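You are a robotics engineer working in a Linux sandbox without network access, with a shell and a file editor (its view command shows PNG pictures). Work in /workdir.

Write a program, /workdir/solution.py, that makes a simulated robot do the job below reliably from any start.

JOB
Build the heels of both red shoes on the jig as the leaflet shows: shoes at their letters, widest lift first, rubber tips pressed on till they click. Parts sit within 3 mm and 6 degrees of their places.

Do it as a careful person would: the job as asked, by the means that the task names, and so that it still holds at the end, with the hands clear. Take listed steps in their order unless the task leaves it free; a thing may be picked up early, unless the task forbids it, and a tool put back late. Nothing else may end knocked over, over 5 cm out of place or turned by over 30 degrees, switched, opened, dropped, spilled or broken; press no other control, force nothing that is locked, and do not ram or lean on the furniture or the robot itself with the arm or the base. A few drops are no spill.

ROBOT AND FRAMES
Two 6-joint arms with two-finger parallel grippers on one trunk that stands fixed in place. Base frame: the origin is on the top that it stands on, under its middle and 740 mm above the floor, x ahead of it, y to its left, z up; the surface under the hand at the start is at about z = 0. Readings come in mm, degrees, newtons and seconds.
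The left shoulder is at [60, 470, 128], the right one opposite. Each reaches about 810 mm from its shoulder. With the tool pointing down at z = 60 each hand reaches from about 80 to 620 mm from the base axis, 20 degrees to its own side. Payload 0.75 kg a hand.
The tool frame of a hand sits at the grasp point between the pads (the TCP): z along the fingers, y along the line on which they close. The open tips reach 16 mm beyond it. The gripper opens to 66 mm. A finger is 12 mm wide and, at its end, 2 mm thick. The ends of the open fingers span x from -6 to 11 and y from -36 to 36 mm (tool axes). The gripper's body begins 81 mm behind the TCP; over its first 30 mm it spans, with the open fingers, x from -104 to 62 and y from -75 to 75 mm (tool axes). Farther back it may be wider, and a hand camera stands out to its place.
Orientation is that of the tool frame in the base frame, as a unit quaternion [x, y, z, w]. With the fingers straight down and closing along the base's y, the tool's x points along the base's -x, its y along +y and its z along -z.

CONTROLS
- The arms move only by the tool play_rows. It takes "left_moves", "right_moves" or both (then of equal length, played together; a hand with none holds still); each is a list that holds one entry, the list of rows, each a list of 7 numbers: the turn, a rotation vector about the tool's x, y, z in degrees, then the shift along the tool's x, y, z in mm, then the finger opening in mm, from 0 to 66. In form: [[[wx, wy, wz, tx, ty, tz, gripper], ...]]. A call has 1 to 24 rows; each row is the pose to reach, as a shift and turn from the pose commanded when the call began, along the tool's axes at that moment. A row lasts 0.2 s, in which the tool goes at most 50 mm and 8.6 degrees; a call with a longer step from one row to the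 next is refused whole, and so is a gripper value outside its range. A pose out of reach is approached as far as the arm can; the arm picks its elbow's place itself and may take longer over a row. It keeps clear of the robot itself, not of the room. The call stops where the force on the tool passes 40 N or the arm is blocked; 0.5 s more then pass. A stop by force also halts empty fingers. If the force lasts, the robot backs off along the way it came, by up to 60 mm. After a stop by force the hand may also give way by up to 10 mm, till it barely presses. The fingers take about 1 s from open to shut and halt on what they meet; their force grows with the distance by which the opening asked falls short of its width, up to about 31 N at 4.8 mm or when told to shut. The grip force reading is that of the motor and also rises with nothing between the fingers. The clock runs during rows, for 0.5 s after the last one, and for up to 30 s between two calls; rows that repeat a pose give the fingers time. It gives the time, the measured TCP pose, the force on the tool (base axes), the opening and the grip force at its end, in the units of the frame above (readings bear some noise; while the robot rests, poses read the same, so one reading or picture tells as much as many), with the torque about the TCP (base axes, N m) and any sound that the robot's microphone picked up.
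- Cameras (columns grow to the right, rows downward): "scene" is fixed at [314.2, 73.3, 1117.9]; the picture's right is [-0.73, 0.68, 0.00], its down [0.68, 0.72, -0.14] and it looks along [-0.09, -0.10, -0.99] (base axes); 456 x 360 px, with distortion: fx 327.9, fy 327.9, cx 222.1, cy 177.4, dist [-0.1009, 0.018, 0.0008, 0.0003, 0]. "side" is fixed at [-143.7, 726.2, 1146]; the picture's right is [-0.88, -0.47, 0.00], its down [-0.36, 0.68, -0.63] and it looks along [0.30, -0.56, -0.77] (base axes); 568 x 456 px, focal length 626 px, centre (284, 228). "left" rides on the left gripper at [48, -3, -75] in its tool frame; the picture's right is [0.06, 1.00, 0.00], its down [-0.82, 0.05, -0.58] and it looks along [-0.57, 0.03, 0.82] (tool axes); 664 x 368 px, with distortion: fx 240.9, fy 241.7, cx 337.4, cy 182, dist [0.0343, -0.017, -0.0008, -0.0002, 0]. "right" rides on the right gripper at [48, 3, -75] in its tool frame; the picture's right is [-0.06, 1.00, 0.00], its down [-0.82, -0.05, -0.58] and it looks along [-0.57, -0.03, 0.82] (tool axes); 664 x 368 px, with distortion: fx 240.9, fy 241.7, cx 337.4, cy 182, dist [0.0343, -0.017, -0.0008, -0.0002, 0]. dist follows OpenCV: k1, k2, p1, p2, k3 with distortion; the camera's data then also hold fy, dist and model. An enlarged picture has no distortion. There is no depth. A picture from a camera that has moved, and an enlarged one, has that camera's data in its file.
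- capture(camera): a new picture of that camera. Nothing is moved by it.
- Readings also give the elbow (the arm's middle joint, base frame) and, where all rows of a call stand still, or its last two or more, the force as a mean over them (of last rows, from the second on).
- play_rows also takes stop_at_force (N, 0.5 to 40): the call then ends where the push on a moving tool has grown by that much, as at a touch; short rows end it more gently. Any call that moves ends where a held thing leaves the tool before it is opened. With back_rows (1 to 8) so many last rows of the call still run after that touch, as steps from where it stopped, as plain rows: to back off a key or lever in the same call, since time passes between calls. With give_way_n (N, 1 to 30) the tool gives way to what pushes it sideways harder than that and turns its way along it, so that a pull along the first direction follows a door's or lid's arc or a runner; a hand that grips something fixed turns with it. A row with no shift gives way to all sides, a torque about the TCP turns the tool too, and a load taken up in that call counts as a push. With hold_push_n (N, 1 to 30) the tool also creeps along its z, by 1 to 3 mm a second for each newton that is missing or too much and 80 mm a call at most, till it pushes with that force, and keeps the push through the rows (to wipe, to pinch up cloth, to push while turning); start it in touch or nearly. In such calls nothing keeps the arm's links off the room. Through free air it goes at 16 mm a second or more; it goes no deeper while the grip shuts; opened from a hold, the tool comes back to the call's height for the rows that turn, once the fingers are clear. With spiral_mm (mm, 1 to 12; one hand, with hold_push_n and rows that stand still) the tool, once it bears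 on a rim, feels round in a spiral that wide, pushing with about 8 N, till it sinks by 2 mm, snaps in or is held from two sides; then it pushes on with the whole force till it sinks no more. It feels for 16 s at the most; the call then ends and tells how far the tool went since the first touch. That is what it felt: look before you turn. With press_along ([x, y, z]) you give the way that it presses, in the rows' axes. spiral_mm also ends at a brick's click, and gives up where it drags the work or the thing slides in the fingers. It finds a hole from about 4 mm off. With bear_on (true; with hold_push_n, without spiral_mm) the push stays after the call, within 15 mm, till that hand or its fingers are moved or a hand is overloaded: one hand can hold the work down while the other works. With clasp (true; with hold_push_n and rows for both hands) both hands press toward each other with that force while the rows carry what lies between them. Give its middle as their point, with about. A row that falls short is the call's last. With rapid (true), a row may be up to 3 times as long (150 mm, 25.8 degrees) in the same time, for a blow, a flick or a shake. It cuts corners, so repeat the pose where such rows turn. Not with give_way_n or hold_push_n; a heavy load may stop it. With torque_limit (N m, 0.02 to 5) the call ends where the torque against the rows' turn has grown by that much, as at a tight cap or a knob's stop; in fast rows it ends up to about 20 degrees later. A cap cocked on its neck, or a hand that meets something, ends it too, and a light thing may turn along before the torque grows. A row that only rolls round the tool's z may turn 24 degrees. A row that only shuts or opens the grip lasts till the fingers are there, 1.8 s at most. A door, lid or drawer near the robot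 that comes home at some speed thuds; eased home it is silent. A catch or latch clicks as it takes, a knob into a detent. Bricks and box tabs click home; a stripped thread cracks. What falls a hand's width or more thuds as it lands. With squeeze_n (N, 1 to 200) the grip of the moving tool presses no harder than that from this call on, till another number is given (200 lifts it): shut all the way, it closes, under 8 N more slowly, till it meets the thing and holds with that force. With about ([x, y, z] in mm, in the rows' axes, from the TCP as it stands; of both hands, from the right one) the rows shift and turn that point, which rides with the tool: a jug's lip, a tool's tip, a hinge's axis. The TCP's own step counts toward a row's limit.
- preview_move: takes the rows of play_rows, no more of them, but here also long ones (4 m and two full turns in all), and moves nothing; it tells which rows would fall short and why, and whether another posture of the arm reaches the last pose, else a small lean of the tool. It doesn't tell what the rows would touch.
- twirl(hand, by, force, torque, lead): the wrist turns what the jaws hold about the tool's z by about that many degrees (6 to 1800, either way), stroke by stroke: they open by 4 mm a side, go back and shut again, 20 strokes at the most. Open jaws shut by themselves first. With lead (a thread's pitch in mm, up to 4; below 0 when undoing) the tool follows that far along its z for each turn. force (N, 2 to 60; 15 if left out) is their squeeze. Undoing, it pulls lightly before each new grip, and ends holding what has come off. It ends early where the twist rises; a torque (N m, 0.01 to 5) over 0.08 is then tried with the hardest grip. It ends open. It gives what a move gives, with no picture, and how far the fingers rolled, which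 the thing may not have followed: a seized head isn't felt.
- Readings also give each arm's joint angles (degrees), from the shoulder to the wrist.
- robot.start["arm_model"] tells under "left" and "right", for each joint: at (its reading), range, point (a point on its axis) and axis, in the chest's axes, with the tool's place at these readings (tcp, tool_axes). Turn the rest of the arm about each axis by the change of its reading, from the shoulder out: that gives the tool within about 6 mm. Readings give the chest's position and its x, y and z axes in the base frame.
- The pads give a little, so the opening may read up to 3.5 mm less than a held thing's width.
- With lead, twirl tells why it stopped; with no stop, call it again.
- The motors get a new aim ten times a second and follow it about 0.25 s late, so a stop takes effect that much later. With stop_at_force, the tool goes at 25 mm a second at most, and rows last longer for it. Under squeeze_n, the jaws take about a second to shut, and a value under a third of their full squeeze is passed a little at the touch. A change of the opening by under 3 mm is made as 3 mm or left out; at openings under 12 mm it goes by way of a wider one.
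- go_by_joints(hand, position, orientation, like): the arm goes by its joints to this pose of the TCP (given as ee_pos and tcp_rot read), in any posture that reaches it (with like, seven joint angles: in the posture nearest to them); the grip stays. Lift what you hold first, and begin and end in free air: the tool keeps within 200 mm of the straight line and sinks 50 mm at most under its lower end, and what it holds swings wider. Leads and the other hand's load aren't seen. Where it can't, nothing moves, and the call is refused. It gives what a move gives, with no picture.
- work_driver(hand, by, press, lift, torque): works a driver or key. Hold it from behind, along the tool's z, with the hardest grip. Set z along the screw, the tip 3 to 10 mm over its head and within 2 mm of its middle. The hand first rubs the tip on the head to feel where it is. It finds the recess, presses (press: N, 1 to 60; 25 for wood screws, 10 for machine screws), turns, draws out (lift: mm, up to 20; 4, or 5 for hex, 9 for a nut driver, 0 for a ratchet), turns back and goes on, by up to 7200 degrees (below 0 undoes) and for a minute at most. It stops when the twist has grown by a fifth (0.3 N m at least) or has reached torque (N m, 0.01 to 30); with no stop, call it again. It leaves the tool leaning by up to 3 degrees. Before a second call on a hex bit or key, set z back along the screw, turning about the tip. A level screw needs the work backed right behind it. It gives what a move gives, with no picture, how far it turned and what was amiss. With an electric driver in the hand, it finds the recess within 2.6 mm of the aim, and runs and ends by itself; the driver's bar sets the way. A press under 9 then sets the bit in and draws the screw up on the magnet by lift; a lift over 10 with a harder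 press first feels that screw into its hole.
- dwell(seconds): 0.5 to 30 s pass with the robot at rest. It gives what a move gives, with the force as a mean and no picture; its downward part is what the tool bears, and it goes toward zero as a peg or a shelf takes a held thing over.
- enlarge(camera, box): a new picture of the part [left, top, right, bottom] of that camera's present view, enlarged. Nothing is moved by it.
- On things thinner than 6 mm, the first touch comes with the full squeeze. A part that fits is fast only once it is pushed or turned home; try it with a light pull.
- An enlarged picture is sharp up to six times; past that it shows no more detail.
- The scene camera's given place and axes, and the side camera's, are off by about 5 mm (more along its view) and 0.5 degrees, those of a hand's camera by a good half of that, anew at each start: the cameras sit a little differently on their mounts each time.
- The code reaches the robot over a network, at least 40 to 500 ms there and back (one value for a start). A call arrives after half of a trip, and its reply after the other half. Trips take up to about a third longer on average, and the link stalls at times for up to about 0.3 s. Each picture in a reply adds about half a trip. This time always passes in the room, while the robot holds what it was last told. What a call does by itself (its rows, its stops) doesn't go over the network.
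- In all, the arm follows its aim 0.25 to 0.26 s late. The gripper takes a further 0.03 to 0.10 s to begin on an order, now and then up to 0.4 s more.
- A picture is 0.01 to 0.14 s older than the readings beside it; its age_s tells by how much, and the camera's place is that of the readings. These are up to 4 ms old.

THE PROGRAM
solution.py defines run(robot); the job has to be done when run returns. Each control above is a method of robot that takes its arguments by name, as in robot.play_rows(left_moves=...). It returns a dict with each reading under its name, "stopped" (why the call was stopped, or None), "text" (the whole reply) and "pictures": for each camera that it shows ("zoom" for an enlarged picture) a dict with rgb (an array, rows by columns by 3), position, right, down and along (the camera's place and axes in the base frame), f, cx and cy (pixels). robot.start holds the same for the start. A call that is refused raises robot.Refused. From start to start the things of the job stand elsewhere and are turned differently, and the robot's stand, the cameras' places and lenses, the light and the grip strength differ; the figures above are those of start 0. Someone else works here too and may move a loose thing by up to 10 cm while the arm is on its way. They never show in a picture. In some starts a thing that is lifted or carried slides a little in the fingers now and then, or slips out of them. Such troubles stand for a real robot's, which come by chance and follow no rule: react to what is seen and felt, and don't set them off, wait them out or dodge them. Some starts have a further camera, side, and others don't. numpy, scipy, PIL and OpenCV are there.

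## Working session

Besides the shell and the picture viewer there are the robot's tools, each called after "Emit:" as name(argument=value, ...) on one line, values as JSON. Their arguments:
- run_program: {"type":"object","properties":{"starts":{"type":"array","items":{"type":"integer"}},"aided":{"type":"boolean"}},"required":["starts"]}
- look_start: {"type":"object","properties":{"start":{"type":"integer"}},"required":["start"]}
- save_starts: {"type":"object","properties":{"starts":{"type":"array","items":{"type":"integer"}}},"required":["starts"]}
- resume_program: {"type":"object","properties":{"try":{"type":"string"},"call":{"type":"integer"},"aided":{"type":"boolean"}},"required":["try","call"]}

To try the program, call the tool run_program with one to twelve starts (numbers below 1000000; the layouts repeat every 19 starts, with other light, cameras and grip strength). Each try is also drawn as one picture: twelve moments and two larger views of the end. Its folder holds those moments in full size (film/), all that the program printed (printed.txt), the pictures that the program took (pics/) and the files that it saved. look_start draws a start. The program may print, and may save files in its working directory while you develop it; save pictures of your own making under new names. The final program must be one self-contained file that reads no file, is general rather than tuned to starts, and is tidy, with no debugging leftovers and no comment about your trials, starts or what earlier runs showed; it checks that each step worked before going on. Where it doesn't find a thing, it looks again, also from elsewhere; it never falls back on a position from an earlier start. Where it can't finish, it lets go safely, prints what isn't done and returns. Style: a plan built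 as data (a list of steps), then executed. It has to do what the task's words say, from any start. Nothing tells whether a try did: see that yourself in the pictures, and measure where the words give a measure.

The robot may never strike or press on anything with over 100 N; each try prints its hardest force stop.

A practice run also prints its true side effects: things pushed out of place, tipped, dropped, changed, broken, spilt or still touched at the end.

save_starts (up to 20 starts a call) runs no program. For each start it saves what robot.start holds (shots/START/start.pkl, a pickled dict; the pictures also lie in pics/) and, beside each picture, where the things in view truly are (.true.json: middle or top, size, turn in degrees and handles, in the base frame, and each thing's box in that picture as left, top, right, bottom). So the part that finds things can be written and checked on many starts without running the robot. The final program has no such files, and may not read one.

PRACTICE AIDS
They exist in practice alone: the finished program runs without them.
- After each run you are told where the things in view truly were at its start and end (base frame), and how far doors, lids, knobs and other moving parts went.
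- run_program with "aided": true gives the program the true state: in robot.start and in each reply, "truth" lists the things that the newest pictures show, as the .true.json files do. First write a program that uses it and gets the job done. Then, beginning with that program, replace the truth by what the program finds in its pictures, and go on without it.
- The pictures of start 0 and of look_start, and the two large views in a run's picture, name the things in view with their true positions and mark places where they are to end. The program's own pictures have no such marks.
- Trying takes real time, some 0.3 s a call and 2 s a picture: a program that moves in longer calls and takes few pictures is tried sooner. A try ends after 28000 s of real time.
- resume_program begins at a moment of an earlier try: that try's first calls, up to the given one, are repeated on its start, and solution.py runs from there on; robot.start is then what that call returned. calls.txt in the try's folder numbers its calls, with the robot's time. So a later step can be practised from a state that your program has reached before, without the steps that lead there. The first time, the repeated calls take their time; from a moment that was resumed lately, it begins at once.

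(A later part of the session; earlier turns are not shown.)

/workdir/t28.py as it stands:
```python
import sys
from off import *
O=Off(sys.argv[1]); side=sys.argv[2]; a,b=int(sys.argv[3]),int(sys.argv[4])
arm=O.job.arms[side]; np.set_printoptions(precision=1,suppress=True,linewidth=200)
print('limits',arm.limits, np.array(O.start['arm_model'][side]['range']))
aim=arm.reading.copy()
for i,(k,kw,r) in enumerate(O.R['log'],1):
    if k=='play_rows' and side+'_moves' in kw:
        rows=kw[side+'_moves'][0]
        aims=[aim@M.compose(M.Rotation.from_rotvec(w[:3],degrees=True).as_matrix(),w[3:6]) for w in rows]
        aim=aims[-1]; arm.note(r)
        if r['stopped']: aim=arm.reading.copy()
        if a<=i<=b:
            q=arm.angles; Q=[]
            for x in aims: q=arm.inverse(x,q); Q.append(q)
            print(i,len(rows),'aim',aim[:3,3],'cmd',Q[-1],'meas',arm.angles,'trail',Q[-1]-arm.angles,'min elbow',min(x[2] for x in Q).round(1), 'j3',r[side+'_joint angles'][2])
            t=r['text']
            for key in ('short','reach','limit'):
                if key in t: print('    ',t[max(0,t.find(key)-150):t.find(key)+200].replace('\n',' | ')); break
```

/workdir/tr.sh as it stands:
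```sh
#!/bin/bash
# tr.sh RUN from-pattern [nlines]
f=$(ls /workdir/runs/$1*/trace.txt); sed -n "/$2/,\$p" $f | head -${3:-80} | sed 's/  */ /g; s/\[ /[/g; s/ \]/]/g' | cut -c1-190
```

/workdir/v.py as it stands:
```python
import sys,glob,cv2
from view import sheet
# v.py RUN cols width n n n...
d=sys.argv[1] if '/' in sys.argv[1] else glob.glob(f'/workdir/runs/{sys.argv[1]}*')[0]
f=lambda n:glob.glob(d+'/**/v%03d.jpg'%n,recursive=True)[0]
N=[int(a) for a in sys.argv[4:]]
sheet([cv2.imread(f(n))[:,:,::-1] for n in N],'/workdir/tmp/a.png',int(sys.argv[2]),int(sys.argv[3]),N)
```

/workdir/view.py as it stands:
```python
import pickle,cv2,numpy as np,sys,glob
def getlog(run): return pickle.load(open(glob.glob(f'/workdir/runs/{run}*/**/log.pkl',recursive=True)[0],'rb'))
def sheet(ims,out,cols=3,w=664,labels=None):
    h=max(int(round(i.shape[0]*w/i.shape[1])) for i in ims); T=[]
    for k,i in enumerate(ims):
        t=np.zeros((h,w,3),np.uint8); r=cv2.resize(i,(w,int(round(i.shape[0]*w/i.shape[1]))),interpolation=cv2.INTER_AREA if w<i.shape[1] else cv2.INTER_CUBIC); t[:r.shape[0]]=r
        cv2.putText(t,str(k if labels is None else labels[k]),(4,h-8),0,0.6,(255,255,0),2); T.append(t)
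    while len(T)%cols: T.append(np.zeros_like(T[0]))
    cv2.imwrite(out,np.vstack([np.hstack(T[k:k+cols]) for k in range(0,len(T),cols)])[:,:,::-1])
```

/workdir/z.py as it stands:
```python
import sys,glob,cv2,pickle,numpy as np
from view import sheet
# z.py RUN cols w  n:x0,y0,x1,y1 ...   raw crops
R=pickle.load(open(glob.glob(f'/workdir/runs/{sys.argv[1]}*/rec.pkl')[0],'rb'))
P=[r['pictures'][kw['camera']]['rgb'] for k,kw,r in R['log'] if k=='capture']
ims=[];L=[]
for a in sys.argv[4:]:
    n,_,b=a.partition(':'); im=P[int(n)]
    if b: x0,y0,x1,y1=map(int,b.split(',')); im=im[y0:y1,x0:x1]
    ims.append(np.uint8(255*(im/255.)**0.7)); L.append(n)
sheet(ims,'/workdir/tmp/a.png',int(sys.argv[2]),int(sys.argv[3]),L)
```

```bash
cd /workdir && cat t27.py; ./tr.sh 017_start8 'STEP put the brown lift on the left' 50 | tail -22;  grep -B6 'does not sit' runs/017_start1/trace.txt runs/017_start4/trace.txt | sed 's/  */ /g' | grep -v play | cut -c23-190
```

```text
from off import *
quiet()
np.set_printoptions(precision=2,suppress=True,linewidth=200)
for run in sys.argv[1:]:
    O=Off(run)
    for n,(side,w,a,b) in O.snaps.items():
        if len(w)==2 and 'shoe' in w[0] and ('lift' in w[1] or 'tip' in w[1]):
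            p=O.picture(n); j=O.job; t=O.T[w[1]]; out=[]
            for d in (M.pose(),M.pose(z=4),M.pose(x=3),M.pose(y=3),M.pose(yaw=8),M.pose(z=11)):
                t.suppose(d@M.raised(t.place[1],3.3*('tip' in w[1])),M.spread(.4,1,.4,.4),t.place[0]); t.found=True
                f=M.Sighting(p,t,j.things).attempt(j.random,True); out.append('%.2f/%2.0f'%(f.support,f.surprise))
                if len(out)==1: out.append('col %.2f'%f.colour)
            print(run[-1],n,w[1].ljust(18),*out)
 play left 6 t224 [265.4 73.4 149.3] ypr[-1.1 -0.1 0.4] trail [-2.1 -1.8 5.9] F [0. -0.6 2.1] w 53.3 
 == advance 0.4 miss [0.2 -0.1 0.4]
PIC 46 left call 125 tool [265.5 73.3 149.1] ypr[-1.1 -0.2 0.4] cpu 37
 + left brown lift n66 sup0.95 sur0 col0.67 in hand [-10.4 -0. -14.1] ypr[0.1 0.2 -0.1] sd [0.3 0.4 0.3 0.6 0.6 0.6]
 play left 7 t227 [265.6 73.2 129.5] ypr[-1.1 -0.2 0.2] trail [-1.8 -2.3 5.6] F [0.3 -1.4 4.8] w 53.3 
 == advance 0.1 miss [0.3 -0.4 0.1]
 play left 1 t228 [266.3 73.4 128.1] ypr[-1.1 -0.5 0.2] trail [-1.1 -2.1 4.2] F [0.9 -1.3 1.8] w 65.9 
 play left 10 t230 [266.7 73.6 187.3] ypr[-1.5 -0.1 1.1] trail [-2.9 0.3 -8.8] F [-0.3 -0.5 -2.9] w 65.9 
PIC 47 left call 129 tool [266.6 73.5 187.3] ypr[-1.5 -0.1 1.2] cpu 37
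 + left shoe n135 sup0.96 sur1 col0.48 in jig [-83.7 51.8 111.8] ypr[-0.2 -0.1 0.1] sd [0.1 0.1 0. 0.1 0.1 0.2]
 + left brown lift n67 sup0.87 sur2 col0.71 WIDE5 in left shoe [0.3 -0.3 2.7] ypr[1. -4.6 -5.4] sd [1. 1.2 0.3 0.2 0.2 0.4]
SETBACK the left brown lift does not sit on the pins call 129
 play left 1 t232 [266.6 73.9 188.1] ypr[-1.5 -0.2 1.1] trail [-3. 0.3 -8.4] F [-0.4 -1.6 -3.7] w 65.9 
STEP put the brown lift on the left shoe call 130
 play left 11 t235 [258.9 80.8 183.6] ypr[-0.1 -4.7 -4.9] trail [-3.2 -0.5 4.7] F [-0.5 2. -0.6] w 65.9 
PIC 48 left call 132 tool [259.1 80.8 183.6] ypr[-0.1 -4.8 -4.9] cpu 38
 + left brown lift n64 sup0.81 sur3 col0.71 in left shoe [0.2 -0.1 1.7] ypr[0.3 -3.4 -4.7] sd [0.8 0.9 0.3 0.2 0.2 0.4]
 play left 10 t238 [264. 75.7 151.3] ypr[-0.2 -3.6 -4.8] trail [-2.1 -1.5 7.5] F [-0.6 0.1 2.1] w 65.9 
PIC 49 left call 134 tool [264.2 75.4 151.3] ypr[-0.3 -3.7 -4.9] cpu 39
 + left brown lift n65 sup0.88 sur1 col0.72 WIDE5 in left shoe [0.2 -0.4 0.4] ypr[-0.2 -0.8 -0.1] sd [0.6 0.7 0.2 0.2 0.2 0.3]
 play left 10 t242 [265.1 72.6 145.] ypr[-0.7 -0. 0.1] trail [-2.3 -2.1 5.8] F [0. 0.2 1.1] w 65.9 
PIC 50 left call 136 tool [265. 72.5 144.8] ypr[-0.8 -0. 0.2] cpu 40
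txt-PIC 38 right call 108 tool [271.4 30.9 167. ] ypr[ 0.4 -0. -0.2] cpu 36
txt- + right shoe n142 sup0.95 sur5 col0.38 in jig [-83.5 -51.6 111.6] ypr[-0.3 -0.2 -0.3] sd [0.1 0.1 0. 0.1 0.1 0.2]
txt- + right brown lift n63 sup0.84 sur2 col0.65 WIDE5 in right shoe [1.2 0. 1.8] ypr[ 0.6 -4.6 4.7] sd [0.8 1.3 0.3 0.2 0.2 0.3]
txt:SETBACK the right brown lift does not sit on the pins call 108

txt-PIC 35 right call 100 tool [268.3 -78.9 189.8] ypr[-0. 0.2 -2.7] cpu 35
txt- + right board n71 sup0.65 sur3 col0.33 in room [ 340.1 -307.4 -0.9] ypr[ 0.4 -0.2 0.1] sd [0.1 0.1 0.2 1.3 1.1 0.4]
txt- + right shoe n139 sup0.88 sur10 col0.38 in jig [-83.4 -52.3 111.6] ypr[-0.1 -0.1 -0.1] sd [0.1 0.1 0. 0.1 0.1 0.2]
txt- + right brown lift n57 sup0.86 sur2 col0.70 WIDE5 in right shoe [ 1.5 -0.7 1.1] ypr[ 2.4 -6.2 3.1] sd [1.2 1.7 0.4 0.2 0.2 0.4]
txt:SETBACK the right brown lift does not sit on the pins call 100

txt-PIC 44 right call 122 tool [267. -75.9 192.6] ypr[-4.9 -3.1 -4.8] cpu 42
txt- - jig n20 sup0.60 sur0 col0.02
txt- + right board n82 sup0.68 sur6 col0.38 in room [ 340. -307.7 -0.9] ypr[ 0.5 -0.3 0. ] sd [0.1 0.1 0.2 1.3 1.1 0.4]
txt- + right shoe n138 sup0.91 sur19 col0.40 in jig [-83.7 -48.2 111.9] ypr[-5. -0.5 -2.9] sd [0.1 0.1 0. 0.1 0.1 0.2]
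txt- + right brown lift n67 sup0.78 sur1 col0.67 WIDE5 in right shoe [0. 0.8 4. ] ypr[-0.4 -1.4 -1.4] sd [0.9 1.5 0.4 0.3 0.2 0.5]
txt- + left shoe n74 sup0.68 sur5 col0.26 in jig [-83.4 51.5 112.1] ypr[-0. 0. 0.] sd [0.1 0.1 0. 0.1 0.1 0.1]
txt:SETBACK the right brown lift does not sit on the pins call 122

txt- + jig n33 sup0.82 sur41 col-0.02 in room [338.2 -29.4 0.8] ypr[-0.6 0.2 0. ] sd [0.1 0.1 0.2 1.1 1.1 0.3]
txt- - left board n68 sup0.87 sur69 col0.31
txt- - right shoe n64 sup0.38 sur0 col0.21
txt- - left shoe n120 sup0.81 sur96 col0.42
txt- + left shoe n119 sup0.91 sur0 col0.42 WIDE5 in jig [-82.9 52.4 111.4] ypr[0.8 0.2 0.3] sd [0.2 0.2 0.1 0.4 0.3 0.5]
txt- + left brown lift n63 sup0.78 sur1 col0.69 WIDE5 in left shoe [ 1.2 -0.5 3.6] ypr[-0.5 1.1 -4.4] sd [1. 1.5 0.3 0.3 0.2 0.5]
txt:SETBACK the left brown lift does not sit on the pins call 169
```

```bash
cd /workdir && python t27.py 017_start0 017_start1 017_start4 017_start8 017_start7 2>&1 | head -40; python v.py 017_start8 1 1328 47; cp tmp/a.png tmp/b.png;  python z.py 017_start8 1 900 47:240,0,440,160
```

```text
0 40 right brown lift   0.95/ 1 col 0.71 0.86/10 0.53/ 1 0.82/37 0.66/ 6 0.57/10
0 50 left brown lift    0.94/ 2 col 0.70 0.82/19 0.33/ 1 0.32/ 6 0.83/42 0.35/ 1
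0 59 right cream lift   0.94/ 2 col 0.64 0.91/37 0.92/40 0.52/13 0.91/58 0.47/ 3
0 68 left cream lift    0.99/ 4 col 0.63 0.94/35 0.32/ 5 0.38/ 3 0.99/60 0.44/ 2
0 77 right orange lift  0.86/ 1 col 0.78 0.71/22 0.47/ 7 0.29/ 3 0.86/49 0.26/ 1
0 85 left orange lift   0.91/ 3 col 0.77 0.65/17 0.30/ 3 0.37/ 1 0.82/32 0.29/ 2
0 93 right grey lift    0.86/ 3 col 0.47 0.63/ 5 0.48/10 0.38/ 1 0.67/20 0.37/ 9
0 103 left grey lift     0.94/ 1 col 0.42 0.88/19 0.49/ 9 0.44/ 2 0.67/ 4 0.47/ 2
0 112 right rubber tip   0.96/ 1 col 0.54 0.97/62 0.18/ 1 0.55/ 2 0.96/54 0.10/ 2
0 115 right rubber tip   0.92/ 4 col 0.62 0.92/33 0.16/ 2 0.53/ 4 0.92/49 0.26/12
0 125 left rubber tip    0.95/ 1 col 0.57 0.89/42 0.15/ 1 0.49/ 5 0.93/44 0.14/ 4
0 127 left rubber tip    0.90/ 5 col 0.62 0.88/31 0.13/ 3 0.49/ 4 0.89/44 0.12/ 7
0 128 left rubber tip    0.86/ 3 col 0.59 0.81/30 0.18/ 2 0.47/ 2 0.79/45 0.19/ 5
0 129 left rubber tip    0.92/ 4 col 0.63 0.89/31 0.17/ 0 0.52/ 7 0.92/46 0.22/ 5
0 130 left rubber tip    0.93/ 3 col 0.60 0.90/29 0.18/ 2 0.51/ 3 0.90/45 0.11/ 2
0 131 left rubber tip    0.95/ 3 col 0.61 0.88/25 0.18/ 0 0.55/ 4 0.95/44 0.12/ 4
0 132 left rubber tip    0.88/ 3 col 0.61 0.82/25 0.14/ 0 0.51/ 5 0.89/44 0.09/ 2
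1 38 right brown lift   0.70/ 1 col 0.65 0.66/ 3 0.73/27 0.34/19 0.62/22 0.48/ 2
4 35 right brown lift   0.70/ 5 col 0.69 0.78/ 2 0.67/12 0.15/ 1 0.50/ 2 0.44/ 2
4 44 right brown lift   0.68/ 2 col 0.67 0.77/ 2 0.75/ 8 0.75/39 0.56/ 3 0.49/ 2
4 54 right brown lift   0.70/ 3 col 0.71 0.66/ 2 0.68/14 0.68/26 0.51/ 2 0.32/ 4
4 62 left brown lift    0.70/ 2 col 0.70 0.61/ 2 0.54/ 3 0.17/ 1 0.59/ 3 0.38/10
8 37 right brown lift   0.91/ 1 col 0.69 0.70/ 3 0.53/ 6 0.27/ 2 0.75/26 0.44/ 2
8 47 left brown lift    0.79/ 2 col 0.71 0.85/ 3 0.54/ 4 0.55/31 0.57/ 7 0.47/12
7 38 right brown lift   0.93/ 2 col 0.72 0.75/19 0.56/13 0.54/21 0.54/ 2 0.45/ 1
7 46 left brown lift    0.94/ 0 col 0.71 0.83/17 0.43/ 2 0.32/ 2 0.78/25 0.36/ 3
```

View /workdir/tmp/a.png

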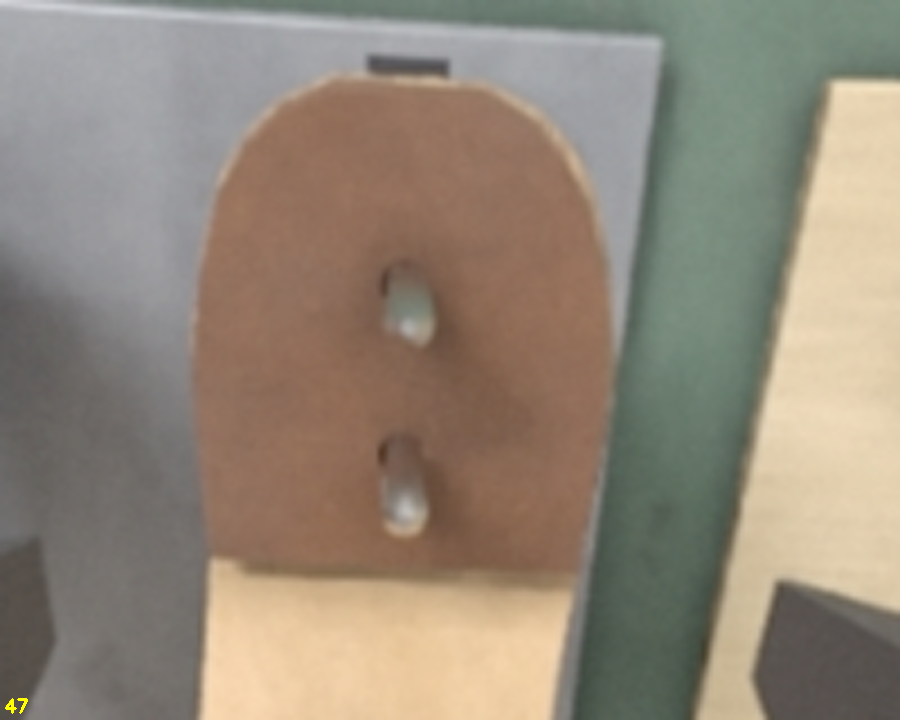

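```bash
cd /workdir && ./tr.sh 017_start0 'STEP set the left' 75 | cut -c1-160 | tail -62 | grep -v 'board' ; echo; ./tr.sh 017_start6 'STEP set the right' 62 | cut -c1-160 | tail -44| grep -v board
```

```text
 play left 12 t116 [317.6 165.2 170.5] ypr[0.1 -12. -0.2] trail [-3. 2.4 -13.] F [0. -0.1 -7.5] w 51.3 
PIC 20 left call 60 tool [317.6 165.2 170.7] ypr[0.1 -11.9 -0.2] cpu 29
 + left shoe n93 sup0.96 sur3 col0.42 in hand [-56.6 2.1 9.6] ypr[1.1 11.9 1.] sd [0.2 0.2 0.2 0.6 0.6 0.6]
 play left 15 t120 [258.5 79.5 170.7] ypr[-1.9 -11.7 -0.1] trail [-2.9 -0.4 2.3] F [-0.7 0.6 -1.7] w 51.3 
PIC 21 left call 62 tool [258.2 79.7 170.8] ypr[-1.9 -11.7 -0.2] cpu 29
 + left shoe n94 sup0.96 sur0 col0.42 in hand [-56.6 2.1 9.6] ypr[1.1 12. 1.] sd [0.2 0.2 0.2 0.6 0.6 0.6]
 play left 13 t124 [303.7 17.9 159.] ypr[-1.2 -11.7 -0.9] trail [-3.1 -1.1 1.7] F [0.8 -2.3 -0.5] w 51.3 
PIC 22 left call 64 tool [303.6 18. 159.] ypr[-1.2 -11.7 -1.] cpu 29
 + left shoe n93 sup0.96 sur0 col0.41 in hand [-56.6 2.1 9.7] ypr[1.1 12. 1.1] sd [0.2 0.2 0.2 0.6 0.6 0.6]
 play left 10 t127 [303.6 18. 146.1] ypr[-1.3 -12.3 -1.2] trail [-3.1 -1.7 2.2] F [0.3 -0.9 -0.4] w 51.3 
PIC 23 left call 66 tool [303.3 18.2 146.2] ypr[-1.4 -12.2 -1.3] cpu 29
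 + left shoe n93 sup0.94 sur0 col0.41 in hand [-56.6 2.1 9.7] ypr[1.1 12. 1.1] sd [0.2 0.2 0.2 0.6 0.6 0.6]
 play left 7 t130 [309.2 19.6 136.2] ypr[-0.4 -12.5 -1.6] trail [2.5 -0.5 7.6] F [1.3 -1.2 3.9] w 51.3 
 play left 3 t131 [310.2 19.6 135.6] ypr[-0.4 -12.8 -1.6] trail [3.5 -0.5 9.] F [1.7 -1.1 3.7] w 51.3 
 == advance 5.0 miss [6.7 1.1 5.]
PIC 24 left call 69 tool [309.9 19.6 135.6] ypr[-0.4 -12.8 -1.6] cpu 30
 - left shoe n87 sup0.25 sur6 col0.21
 + left shoe n77 sup0.94 sur2 col0.41 WIDE5 in hand [-54.1 2.2 14.7] ypr[1. 17.6 0.6] sd [0.2 0.2 0.2 0.6 0.6 0.6]
 play left 8 t134 [310.7 19.1 150.4] ypr[-0. -12.6 -1.2] trail [-3.9 1.6 -9.1] F [-2. 5.7 -5.7] w 51.3 
SETBACK the left shoe did not go on call 70
STEP set the left shoe on the jig call 70
PIC 25 left call 71 tool [310.5 19.4 150.4] ypr[-0. -12.6 -1.4] cpu 31
 + left shoe n77 sup0.86 sur2 col0.40 in hand [-54. 2.2 15.1] ypr[1. 18.1 0.5] sd [0.2 0.2 0.2 0.6 0.6 0.6]
 play left 18 t139 [256.7 79.3 175.9] ypr[-1. -17.9 -0.7] trail [-3.8 -0.3 3.2] F [0.5 -0.5 -0.3] w 51.3 
PIC 26 left call 73 tool [256.5 79.6 175.9] ypr[-1. -17.9 -0.8] cpu 31
 + left shoe n77 sup0.97 sur0 col0.41 in hand [-54. 2.2 15.] ypr[1. 18.1 0.5] sd [0.2 0.2 0.2 0.6 0.6 0.6]
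 + jig n28 sup1.00 sur0 col0.01 in room [330. -30.8 0.3] ypr[-0.3 0. -0.1] sd [0.1 0.1 0.2 1.1 1.1 0.3]
 play left 13 t142 [302.8 18.4 156.4] ypr[-1. -17.9 0.1] trail [-3.5 -1. 0.] F [-1.2 2.4 -2.9] w 51.3 
PIC 27 left call 75 tool [302.7 18.5 156.6] ypr[-1.1 -18. -0.] cpu 31
 + left shoe n77 sup0.88 sur2 col0.39 in hand [-54.2 2.2 15.2] ypr[1. 18.1 0.4] sd [0.2 0.2 0.2 0.6 0.6 0.6]
 play left 10 t145 [301.8 17.4 147.7] ypr[-1.3 -18.4 -0.5] trail [-4.1 -2.2 2.] F [0.1 -1.9 -0.5] w 51.3 
PIC 28 left call 77 tool [301.6 17.5 147.5] ypr[-1.4 -18.3 -0.6] cpu 31
 + left shoe n77 sup0.94 sur1 col0.41 in hand [-54.2 2.2 15.3] ypr[1.1 18.2 0.5] sd [0.2 0.2 0.2 0.6 0.6 0.6]
 play left 11 t148 [302.7 18.8 145.4] ypr[-1.2 -18.1 -0.6] trail [-3.7 -1.4 0.9] F [-0.4 1. -2.2] w 51.3 
PIC 29 left call 79 tool [302.4 19. 144.9] ypr[-1.2 -18. -0.5] cpu 31
 + left shoe n77 sup0.92 sur0 col0.40 in hand [-54.3 2.2 15.3] ypr[1.1 18.2 0.5] sd [0.2 0.2 0.2 0.6 0.6 0.6]
 play left 6 t151 [304.2 20. 130.5] ypr[-1. -18.4 -0.2] trail [-2.1 -0.1 1.] F [0.3 -1. -0.2] w 51.3 
 == advance -0.1 miss [1.6 1.5 -0.1]
PIC 30 left call 81 tool [304.1 20.2 130.9] ypr[-1. -18.4 -0.4] cpu 32
 + left shoe n77 sup0.92 sur0 col0.41 in hand [-54.2 2.2 15.5] ypr[1. 18.4 0.4] sd [0.2 0.2 0.2 0.6 0.6 0.6]
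 play left 7 t153 [304.4 20.1 116.] ypr[-0.7 -18.5 -0.3] trail [-2. 0.1 3.5] F [0. -1.4 1.2] w 51.3 
 play left 3 t154 [304.3 20. 115.6] ypr[-0.9 -18.7 -0.3] trail [-2.1 -0.1 5.8] F [-1.5 2. 2.2] w 51.3 
 play left 3 t155 [304.2 19.9 115.2] ypr[-0.9 -18.8 -0.3] trail [-2.2 -0.2 7.7] F [-1.5 0.6 8.6] w 51.3 
 play left 3 t157 [304.2 19.8 115.2] ypr[-1. -18.8 -0.2] trail [-2.2 -0.3 8.7] F [-2. -0.6 10.] w 51.3 
 == advance 1.6 miss [1.5 1.3 1.6]
 play left 1 t158 [305.2 17.5 113.6] ypr[-1. -18.9 -0.7] trail [-1.3 -2.6 7.] F [0.6 -1.2 2.7] w 66.0 
 play left 11 t160 [305.5 16.4 173.6] ypr[-0.8 -18.7 -0.8] trail [-2.9 0.6 -12.1] F [-0.2 -0.6 -3.3] w 66.0 
 play left 6 t162 [243.9 39.6 190.1] ypr[-0.1 -0.7 0.9] trail [-1.3 -3.6 -5.5] F [3.2 -7.7 1.1] w 66.0 
PIC 31 left call 89 tool [243.5 40.1 190.3] ypr[-0.1 -0.4 0.9] cpu 32
 + left shoe n140 sup0.94 sur1 col0.63 in jig [-83.4 51.1 111.4] ypr[0.5 -0.3 0.6] sd [0.2 0.2 0.1 0.3 0.3 0.4]
 play left 11 t166 [290.8 330.6 239.7] ypr[0.8 -0. -0.5] trail [0.2 -2.3 1.1] F [3.7 -3.3 2.4] w 66.0 
STEP put the brown lift on the right shoe call 90
 play right 19 t170 [443.9 -402.2 88.6] ypr[-0.3 -0.8 1.2] trail [2.6 3.2 5.2] F [1.1 0. 1.9] w 66.0 
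PIC 32 right call 92 tool [444.1 -402.1 88.1] ypr[-0.2 -0.8 1.1] cpu 32
 + right brown lift n73 sup0.99 sur0 col0.49 in room [430.8 -404.5 16.3] ypr[0.5 -0.3 -0.1] sd [0.6 0.5 0.5 2.1 1.8 1.3]
 play right 10 t173 [440.3 -404.6 47.3] ypr[0.7 0.3 -0.2] trail [2.7 2.9 5.1] F [0.2 1.4 2.] w 66.0 
PIC 33 right call 94 tool [440.7 -405.5 46.8] ypr[0.7 0.5 -0.] cpu 33
 + right brown lift n78 sup1.00 sur1 col0.44 in room [430.7 -404.8 16.1] ypr[0.6 -0.4 -0.1] sd [0.4 0.4 0.4 2.1 1.7 1.2]
 play right 7 t175 [441.2 -404.7 30.7] ypr[0.5 0.5 0.2] trail [3.4 2.8 5.6] F [0.6 -0.4 1.9] w 66.0 
 == advance 0.7 miss [0.4 -0.1 0.7]
PIC 34 right call 96 tool [441.5 -404.6 30.5] ypr[0.6 0.5 0.2] cpu 33

 + right shoe n83 sup0.95 sur4 col0.42 in hand [-57.2 -3.4 11.2] ypr[-0.4 11.6 0.2] sd [0.2 0.2 0.2 0.6 0.6 0.6]
 play right 15 t81 [258.8 -42.6 167.] ypr[0.8 -11.1 -1.4] trail [-3.1 0.5 -1.1] F [-0.9 -2.3 -4.2] w 50.8 
PIC 13 right call 36 tool [258.9 -42.2 166.7] ypr[0.8 -11. -1.4] cpu 29
 + right shoe n83 sup0.90 sur0 col0.43 in hand [-57.2 -3.4 11.2] ypr[-0.4 11.6 0.1] sd [0.2 0.2 0.2 0.6 0.6 0.6]
 + jig n56 sup0.96 sur1 col0.12 in room [331.6 65.2 0.4] ypr[-0.4 0. -0.1] sd [0.1 0.1 0.2 1.2 1.1 0.3]
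 play right 19 t86 [307.3 19.6 141.] ypr[0.5 -10.9 -1.9] trail [-1.8 2.6 -19.4] F [4.8 11.3 -2.5] w 50.8 
PIC 14 right call 38 tool [307.6 19.8 140.8] ypr[0.6 -10.9 -1.8] cpu 29
 + right shoe n80 sup0.99 sur1 col0.43 in hand [-57.1 -3.4 11.5] ypr[-0.4 12. 0.1] sd [0.2 0.2 0.2 0.6 0.6 0.6]
 play right 10 t89 [305.6 15.8 144.9] ypr[-0.3 -11.9 -0.6] trail [-1.5 1.2 -18.6] F [5. 8.4 -2.8] w 50.8 
PIC 15 right call 40 tool [306.2 16. 144.4] ypr[-0.3 -11.9 -0.6] cpu 29
 + right shoe n80 sup0.95 sur0 col0.42 in hand [-57.1 -3.4 11.5] ypr[-0.4 12. 0.1] sd [0.2 0.2 0.2 0.6 0.6 0.6]
 play right 10 t92 [305. 17.4 144.3] ypr[0.3 -11.8 -0.4] trail [-1.9 1.1 -18.5] F [0.8 3.7 -5.1] w 50.8 
PIC 16 right call 42 tool [305.5 17.5 143.9] ypr[0.3 -11.8 -0.5] cpu 30
 + right shoe n80 sup0.99 sur0 col0.43 in hand [-57.1 -3.4 11.6] ypr[-0.4 12. 0.1] sd [0.2 0.2 0.2 0.6 0.6 0.6]
 play right 7 t94 [305.8 17.4 134.5] ypr[0.4 -12.2 0.3] trail [-1.5 0.8 -13.1] F [4.4 10.7 -0.1] w 50.8 
 play right 3 t95 [305.8 17.2 134.6] ypr[0.4 -12.4 0.4] trail [-1.5 0.6 -11.1] F [2.8 8.5 1.5] w 50.8 
 == advance 5.4 miss [0.4 -0.2 5.4]
PIC 17 right call 45 tool [306.1 17.6 134.4] ypr[0.4 -12.3 0.3] cpu 30
 + right shoe n79 sup0.97 sur0 col0.42 in hand [-57. -3.4 11.7] ypr[-0.4 12.2 0.1] sd [0.2 0.2 0.2 0.6 0.6 0.6]
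 play right 7 t98 [306.8 18.9 164.3] ypr[0.1 -12.8 1.3] trail [-1.7 0.7 -14.6] F [-1.4 -2.5 -7.] w 50.8 
SETBACK the right shoe did not go on call 46
STEP set the right shoe on the jig call 46
PIC 18 right call 47 tool [307.2 19.1 163.9] ypr[0.1 -12.8 1.4] cpu 30
 + right shoe n79 sup0.95 sur0 col0.42 in hand [-57. -3.4 11.7] ypr[-0.4 12.2 0.2] sd [0.2 0.2 0.2 0.6 0.6 0.6]
 play right 14 t102 [257.1 -43.6 191.4] ypr[-0.1 -13. 2.] trail [-3.8 0.8 2.6] F [-0.5 1.2 -1.8] w 50.8 
PIC 19 right call 49 tool [257.6 -43.4 190.5] ypr[-0.1 -13. 1.9] cpu 30
 + right shoe n79 sup0.91 sur0 col0.43 in hand [-56.9 -3.4 11.7] ypr[-0.4 12.2 0.2] sd [0.2 0.2 0.2 0.6 0.6 0.6]
 + jig n51 sup1.00 sur0 col0.12 in room [331.5 65.1 0.5] ypr[-0.4 0. -0.1] sd [0.1 0.1 0.2 1.2 1.1 0.3]
 play right 19 t106 [307. 19.1 137.6] ypr[0.7 -11.3 -2.7] trail [-2.6 2.6 -18.4] F [5.9 11.5 -2.1] w 50.8 
PIC 20 right call 51 tool [307.5 19.2 137.2] ypr[0.6 -11.3 -2.6] cpu 31
 + right shoe n78 sup0.97 sur1 col0.42 in hand [-56.9 -3.3 12.] ypr[-0.5 12.5 0.1] sd [0.2 0.2 0.2 0.6 0.6 0.6]
 play right 11 t110 [305.1 16.2 159.6] ypr[-0.3 -13.1 1.2] trail [-2.6 1.7 -2.8] F [-1.4 -4.7 -3.4] w 50.8 
PIC 21 right call 53 tool [305.5 16.1 159.3] ypr[-0.3 -13.1 1.2] cpu 31
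 + right shoe n78 sup0.94 sur0 col0.41 in hand [-56.9 -3.4 12.] ypr[-0.5 12.5 0.2] sd [0.2 0.2 0.2 0.6 0.6 0.6]
 play right 10 t112 [304.8 17.4 147.7] ypr[0.2 -12.7 -0.] trail [-3.1 1.7 0.7] F [0.1 -0.5 -2.6] w 50.8 
PIC 22 right call 55 tool [305. 17.5 147.3] ypr[0.2 -12.7 -0.] cpu 31
 + right shoe n78 sup0.99 sur0 col0.42 in hand [-56.9 -3.3 12.] ypr[-0.5 12.5 0.2] sd [0.2 0.2 0.2 0.6 0.6 0.6]
 play right 7 t115 [305.9 17.8 130.] ypr[-0.1 -12.6 -0.6] trail [-2.3 2.1 0.1] F [-1.2 1.2 -0.7] w 50.8 
 play right 3 t116 [305.8 17.5 127.8] ypr[-0. -12.5 -0.7] trail [-2.4 1.8 -1.] F [0.5 3.2 -0.8] w 50.8 
 == advance -1.4 miss [0.5 0.1 -1.4]
PIC 23 right call 58 tool [306.1 17.4 127.3] ypr[-0. -12.5 -0.7] cpu 31
 + right shoe n78 sup0.95 sur0 col0.43 in hand [-56.9 -3.3 12.] ypr[-0.5 12.5 0.2] sd [0.2 0.2 0.2 0.6 0.6 0.6]
 play right 7 t118 [305.6 17.2 115.1] ypr[0. -12.6 -0.8] trail [-2.6 1.5 2.1] F [0.3 4.3 6.5] w 50.8 
```

```bash
cd /workdir && python t28.py 017_start6 right 30 64
```

```text
limits [[-173. -102.    9. -173. -103. -173.]
 [ 173.   68.  176.  173.  124.  173.]] [[-175.  175.]
 [-104.   70.]
 [   0.    0.]
 [   2.  178.]
 [-175.  175.]
 [-105.  126.]
 [-175.  175.]]
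30 10 aim [ 309.9 -120.7   91.9] cmd [57.5 14.2 98.4 -7.4 61.6 58.4] meas [57.8 13.9 97.7 -7.4 62.3 58.5] trail [-0.3  0.3  0.7 -0.  -0.7 -0.1] min elbow 96.0 j3 0.0
32 1 aim [ 309.9 -120.7   91.9] cmd [57.5 14.2 98.4 -7.4 61.6 58.4] meas [57.8 13.8 98.2 -7.6 61.7 58.6] trail [-0.3  0.3  0.2  0.2 -0.1 -0.1] min elbow 98.4 j3 0.0
33 12 aim [ 311.2 -114.9  184.5] cmd [57.5  8.6 88.1 -6.3 73.9 55.7] meas [57.6  9.9 89.2 -6.2 73.5 55.9] trail [-0.1 -1.2 -1.1 -0.1  0.3 -0.2] min elbow 88.1 j3 0.0
35 15 aim [259.7 -38.  167. ] cmd [68.2 21.3 72.8 -7.3 82.6 68.3] meas [68.6 21.4 72.8 -7.3 82.9 68.3] trail [-0.4 -0.2  0.1  0.1 -0.3  0.1] min elbow 71.3 j3 0.0
37 19 aim [308.6  22.6 159. ] cmd [65.9 39.1 44.6 -7.3 91.2 64.8] meas [66.1 41.5 43.9 -7.3 91.6 64.4] trail [-0.3 -2.4  0.7 -0.  -0.4  0.4] min elbow 30.0 j3 0.0
39 10 aim [306.5  20.1 162. ] cmd [66.1 36.3 49.2 -7.8 87.8 65.8] meas [66.3 38.6 48.5 -7.8 88.5 65.7] trail [-0.2 -2.3  0.6  0.  -0.7  0.1] min elbow 45.4 j3 0.0
41 10 aim [306.3  21.8 161.4] cmd [66.2 36.4 49.1 -7.7 87.4 65.5] meas [66.4 38.7 48.4 -7.6 88.4 65.2] trail [-0.2 -2.3  0.8 -0.1 -0.9  0.3] min elbow 47.6 j3 0.0
43 7 aim [306.6  22.  146.2] cmd [66.2 36.2 52.3 -7.9 84.4 66.3] meas [66.4 37.9 51.8 -7.7 85.  65.6] trail [-0.1 -1.6  0.5 -0.1 -0.6  0.7] min elbow 49.4 j3 0.0
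44 3 aim [306.6  22.  144.2] cmd [66.2 36.2 52.7 -7.9 84.  66.3] meas [66.4 37.6 52.2 -7.8 84.6 65.7] trail [-0.2 -1.4  0.5 -0.1 -0.6  0.7] min elbow 52.5 j3 0.0
46 7 aim [308.   23.8 177.5] cmd [66.2 35.8 47.2 -7.8 88.2 64.3] meas [66.3 37.7 46.5 -7.8 89.2 64.8] trail [-0.2 -1.9  0.7 -0.  -1.  -0.5] min elbow 47.2 j3 0.0
48 14 aim [259.1 -39.2 187.1] cmd [68.7 18.4 73.6 -8.3 81.5 69.4] meas [69.1 18.2 73.5 -8.2 81.8 69.1] trail [-0.4  0.2  0.2 -0.1 -0.4  0.2] min elbow 49.6 j3 0.0
50 19 aim [309.   22.1 154. ] cmd [66.1 39.3 45.2 -8.2 90.8 65.3] meas [66.4 41.8 44.1 -8.1 91.7 64.7] trail [-0.3 -2.5  1.1 -0.1 -0.8  0.6] min elbow 31.0 j3 0.0
52 11 aim [307.1  20.  160.4] cmd [66.3 36.  50.1 -8.4 86.9 66.3] meas [66.6 36.7 49.4 -8.3 87.5 65.8] trail [-0.3 -0.7  0.7 -0.1 -0.6  0.4] min elbow 45.9 j3 0.0
54 10 aim [307.3  21.2 144.9] cmd [66.3 37.8 49.7 -8.4 87.2 66.1] meas [66.7 38.  49.2 -8.3 87.6 65.7] trail [-0.3 -0.2  0.4 -0.1 -0.4  0.5] min elbow 48.2 j3 0.0
56 7 aim [307.5  21.  127.8] cmd [66.3 38.  52.6 -8.4 84.4 66.8] meas [66.6 38.7 51.4 -8.5 85.4 66.5] trail [-0.3 -0.7  1.2  0.1 -1.   0.3] min elbow 49.9 j3 0.0
57 3 aim [307.5  21.  126.7] cmd [66.3 38.  52.8 -8.4 84.2 66.8] meas [66.6 38.8 51.7 -8.4 85.2 66.5] trail [-0.3 -0.7  1.1 -0.  -1.   0.3] min elbow 52.7 j3 0.0
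59 7 aim [307.4  20.8 110.9] cmd [66.3 38.2 55.6 -8.5 81.3 67.4] meas [66.7 38.8 54.1 -8.6 82.8 67. ] trail [-0.4 -0.6  1.5  0.1 -1.5  0.4] min elbow 53.0 j3 0.0
60 3 aim [307.4  20.8 107.7] cmd [66.3 38.2 56.1 -8.5 80.8 67.5] meas [66.7 38.4 54.8 -8.6 82.1 67. ] trail [-0.3 -0.2  1.3  0.1 -1.4  0.5] min elbow 55.8 j3 0.0
61 3 aim [307.4  20.8 104.9] cmd [66.3 38.3 56.5 -8.5 80.3 67.6] meas [66.6 38.2 55.1 -8.6 81.9 67. ] trail [-0.3  0.1  1.4  0.  -1.6  0.6] min elbow 56.3 j3 0.0
62 1 aim [307.4  20.8 104.9] cmd [66.3 38.3 56.5 -8.5 80.3 67.6] meas [66.7 38.3 56.  -8.7 80.5 67.2] trail [-0.4  0.   0.6  0.2 -0.2  0.4] min elbow 56.5 j3 0.0
63 11 aim [309.3  23.7 185.8] cmd [66.3 37.6 42.5 -8.7 92.2 64.4] meas [66.5 38.  41.6 -8.9 93.  64.5] trail [-0.2 -0.5  0.9  0.2 -0.9 -0.1] min elbow 42.5 j3 0.0
64 5 aim [243.6  -1.2 198.3] cmd [67.3 30.7 51.3  3.3 97.4 67.8] meas [67.3 31.7 51.5  2.8 96.8 67.7] trail [ 0.  -1.  -0.2  0.5  0.6  0.2] min elbow 43.5 j3 0.0
```

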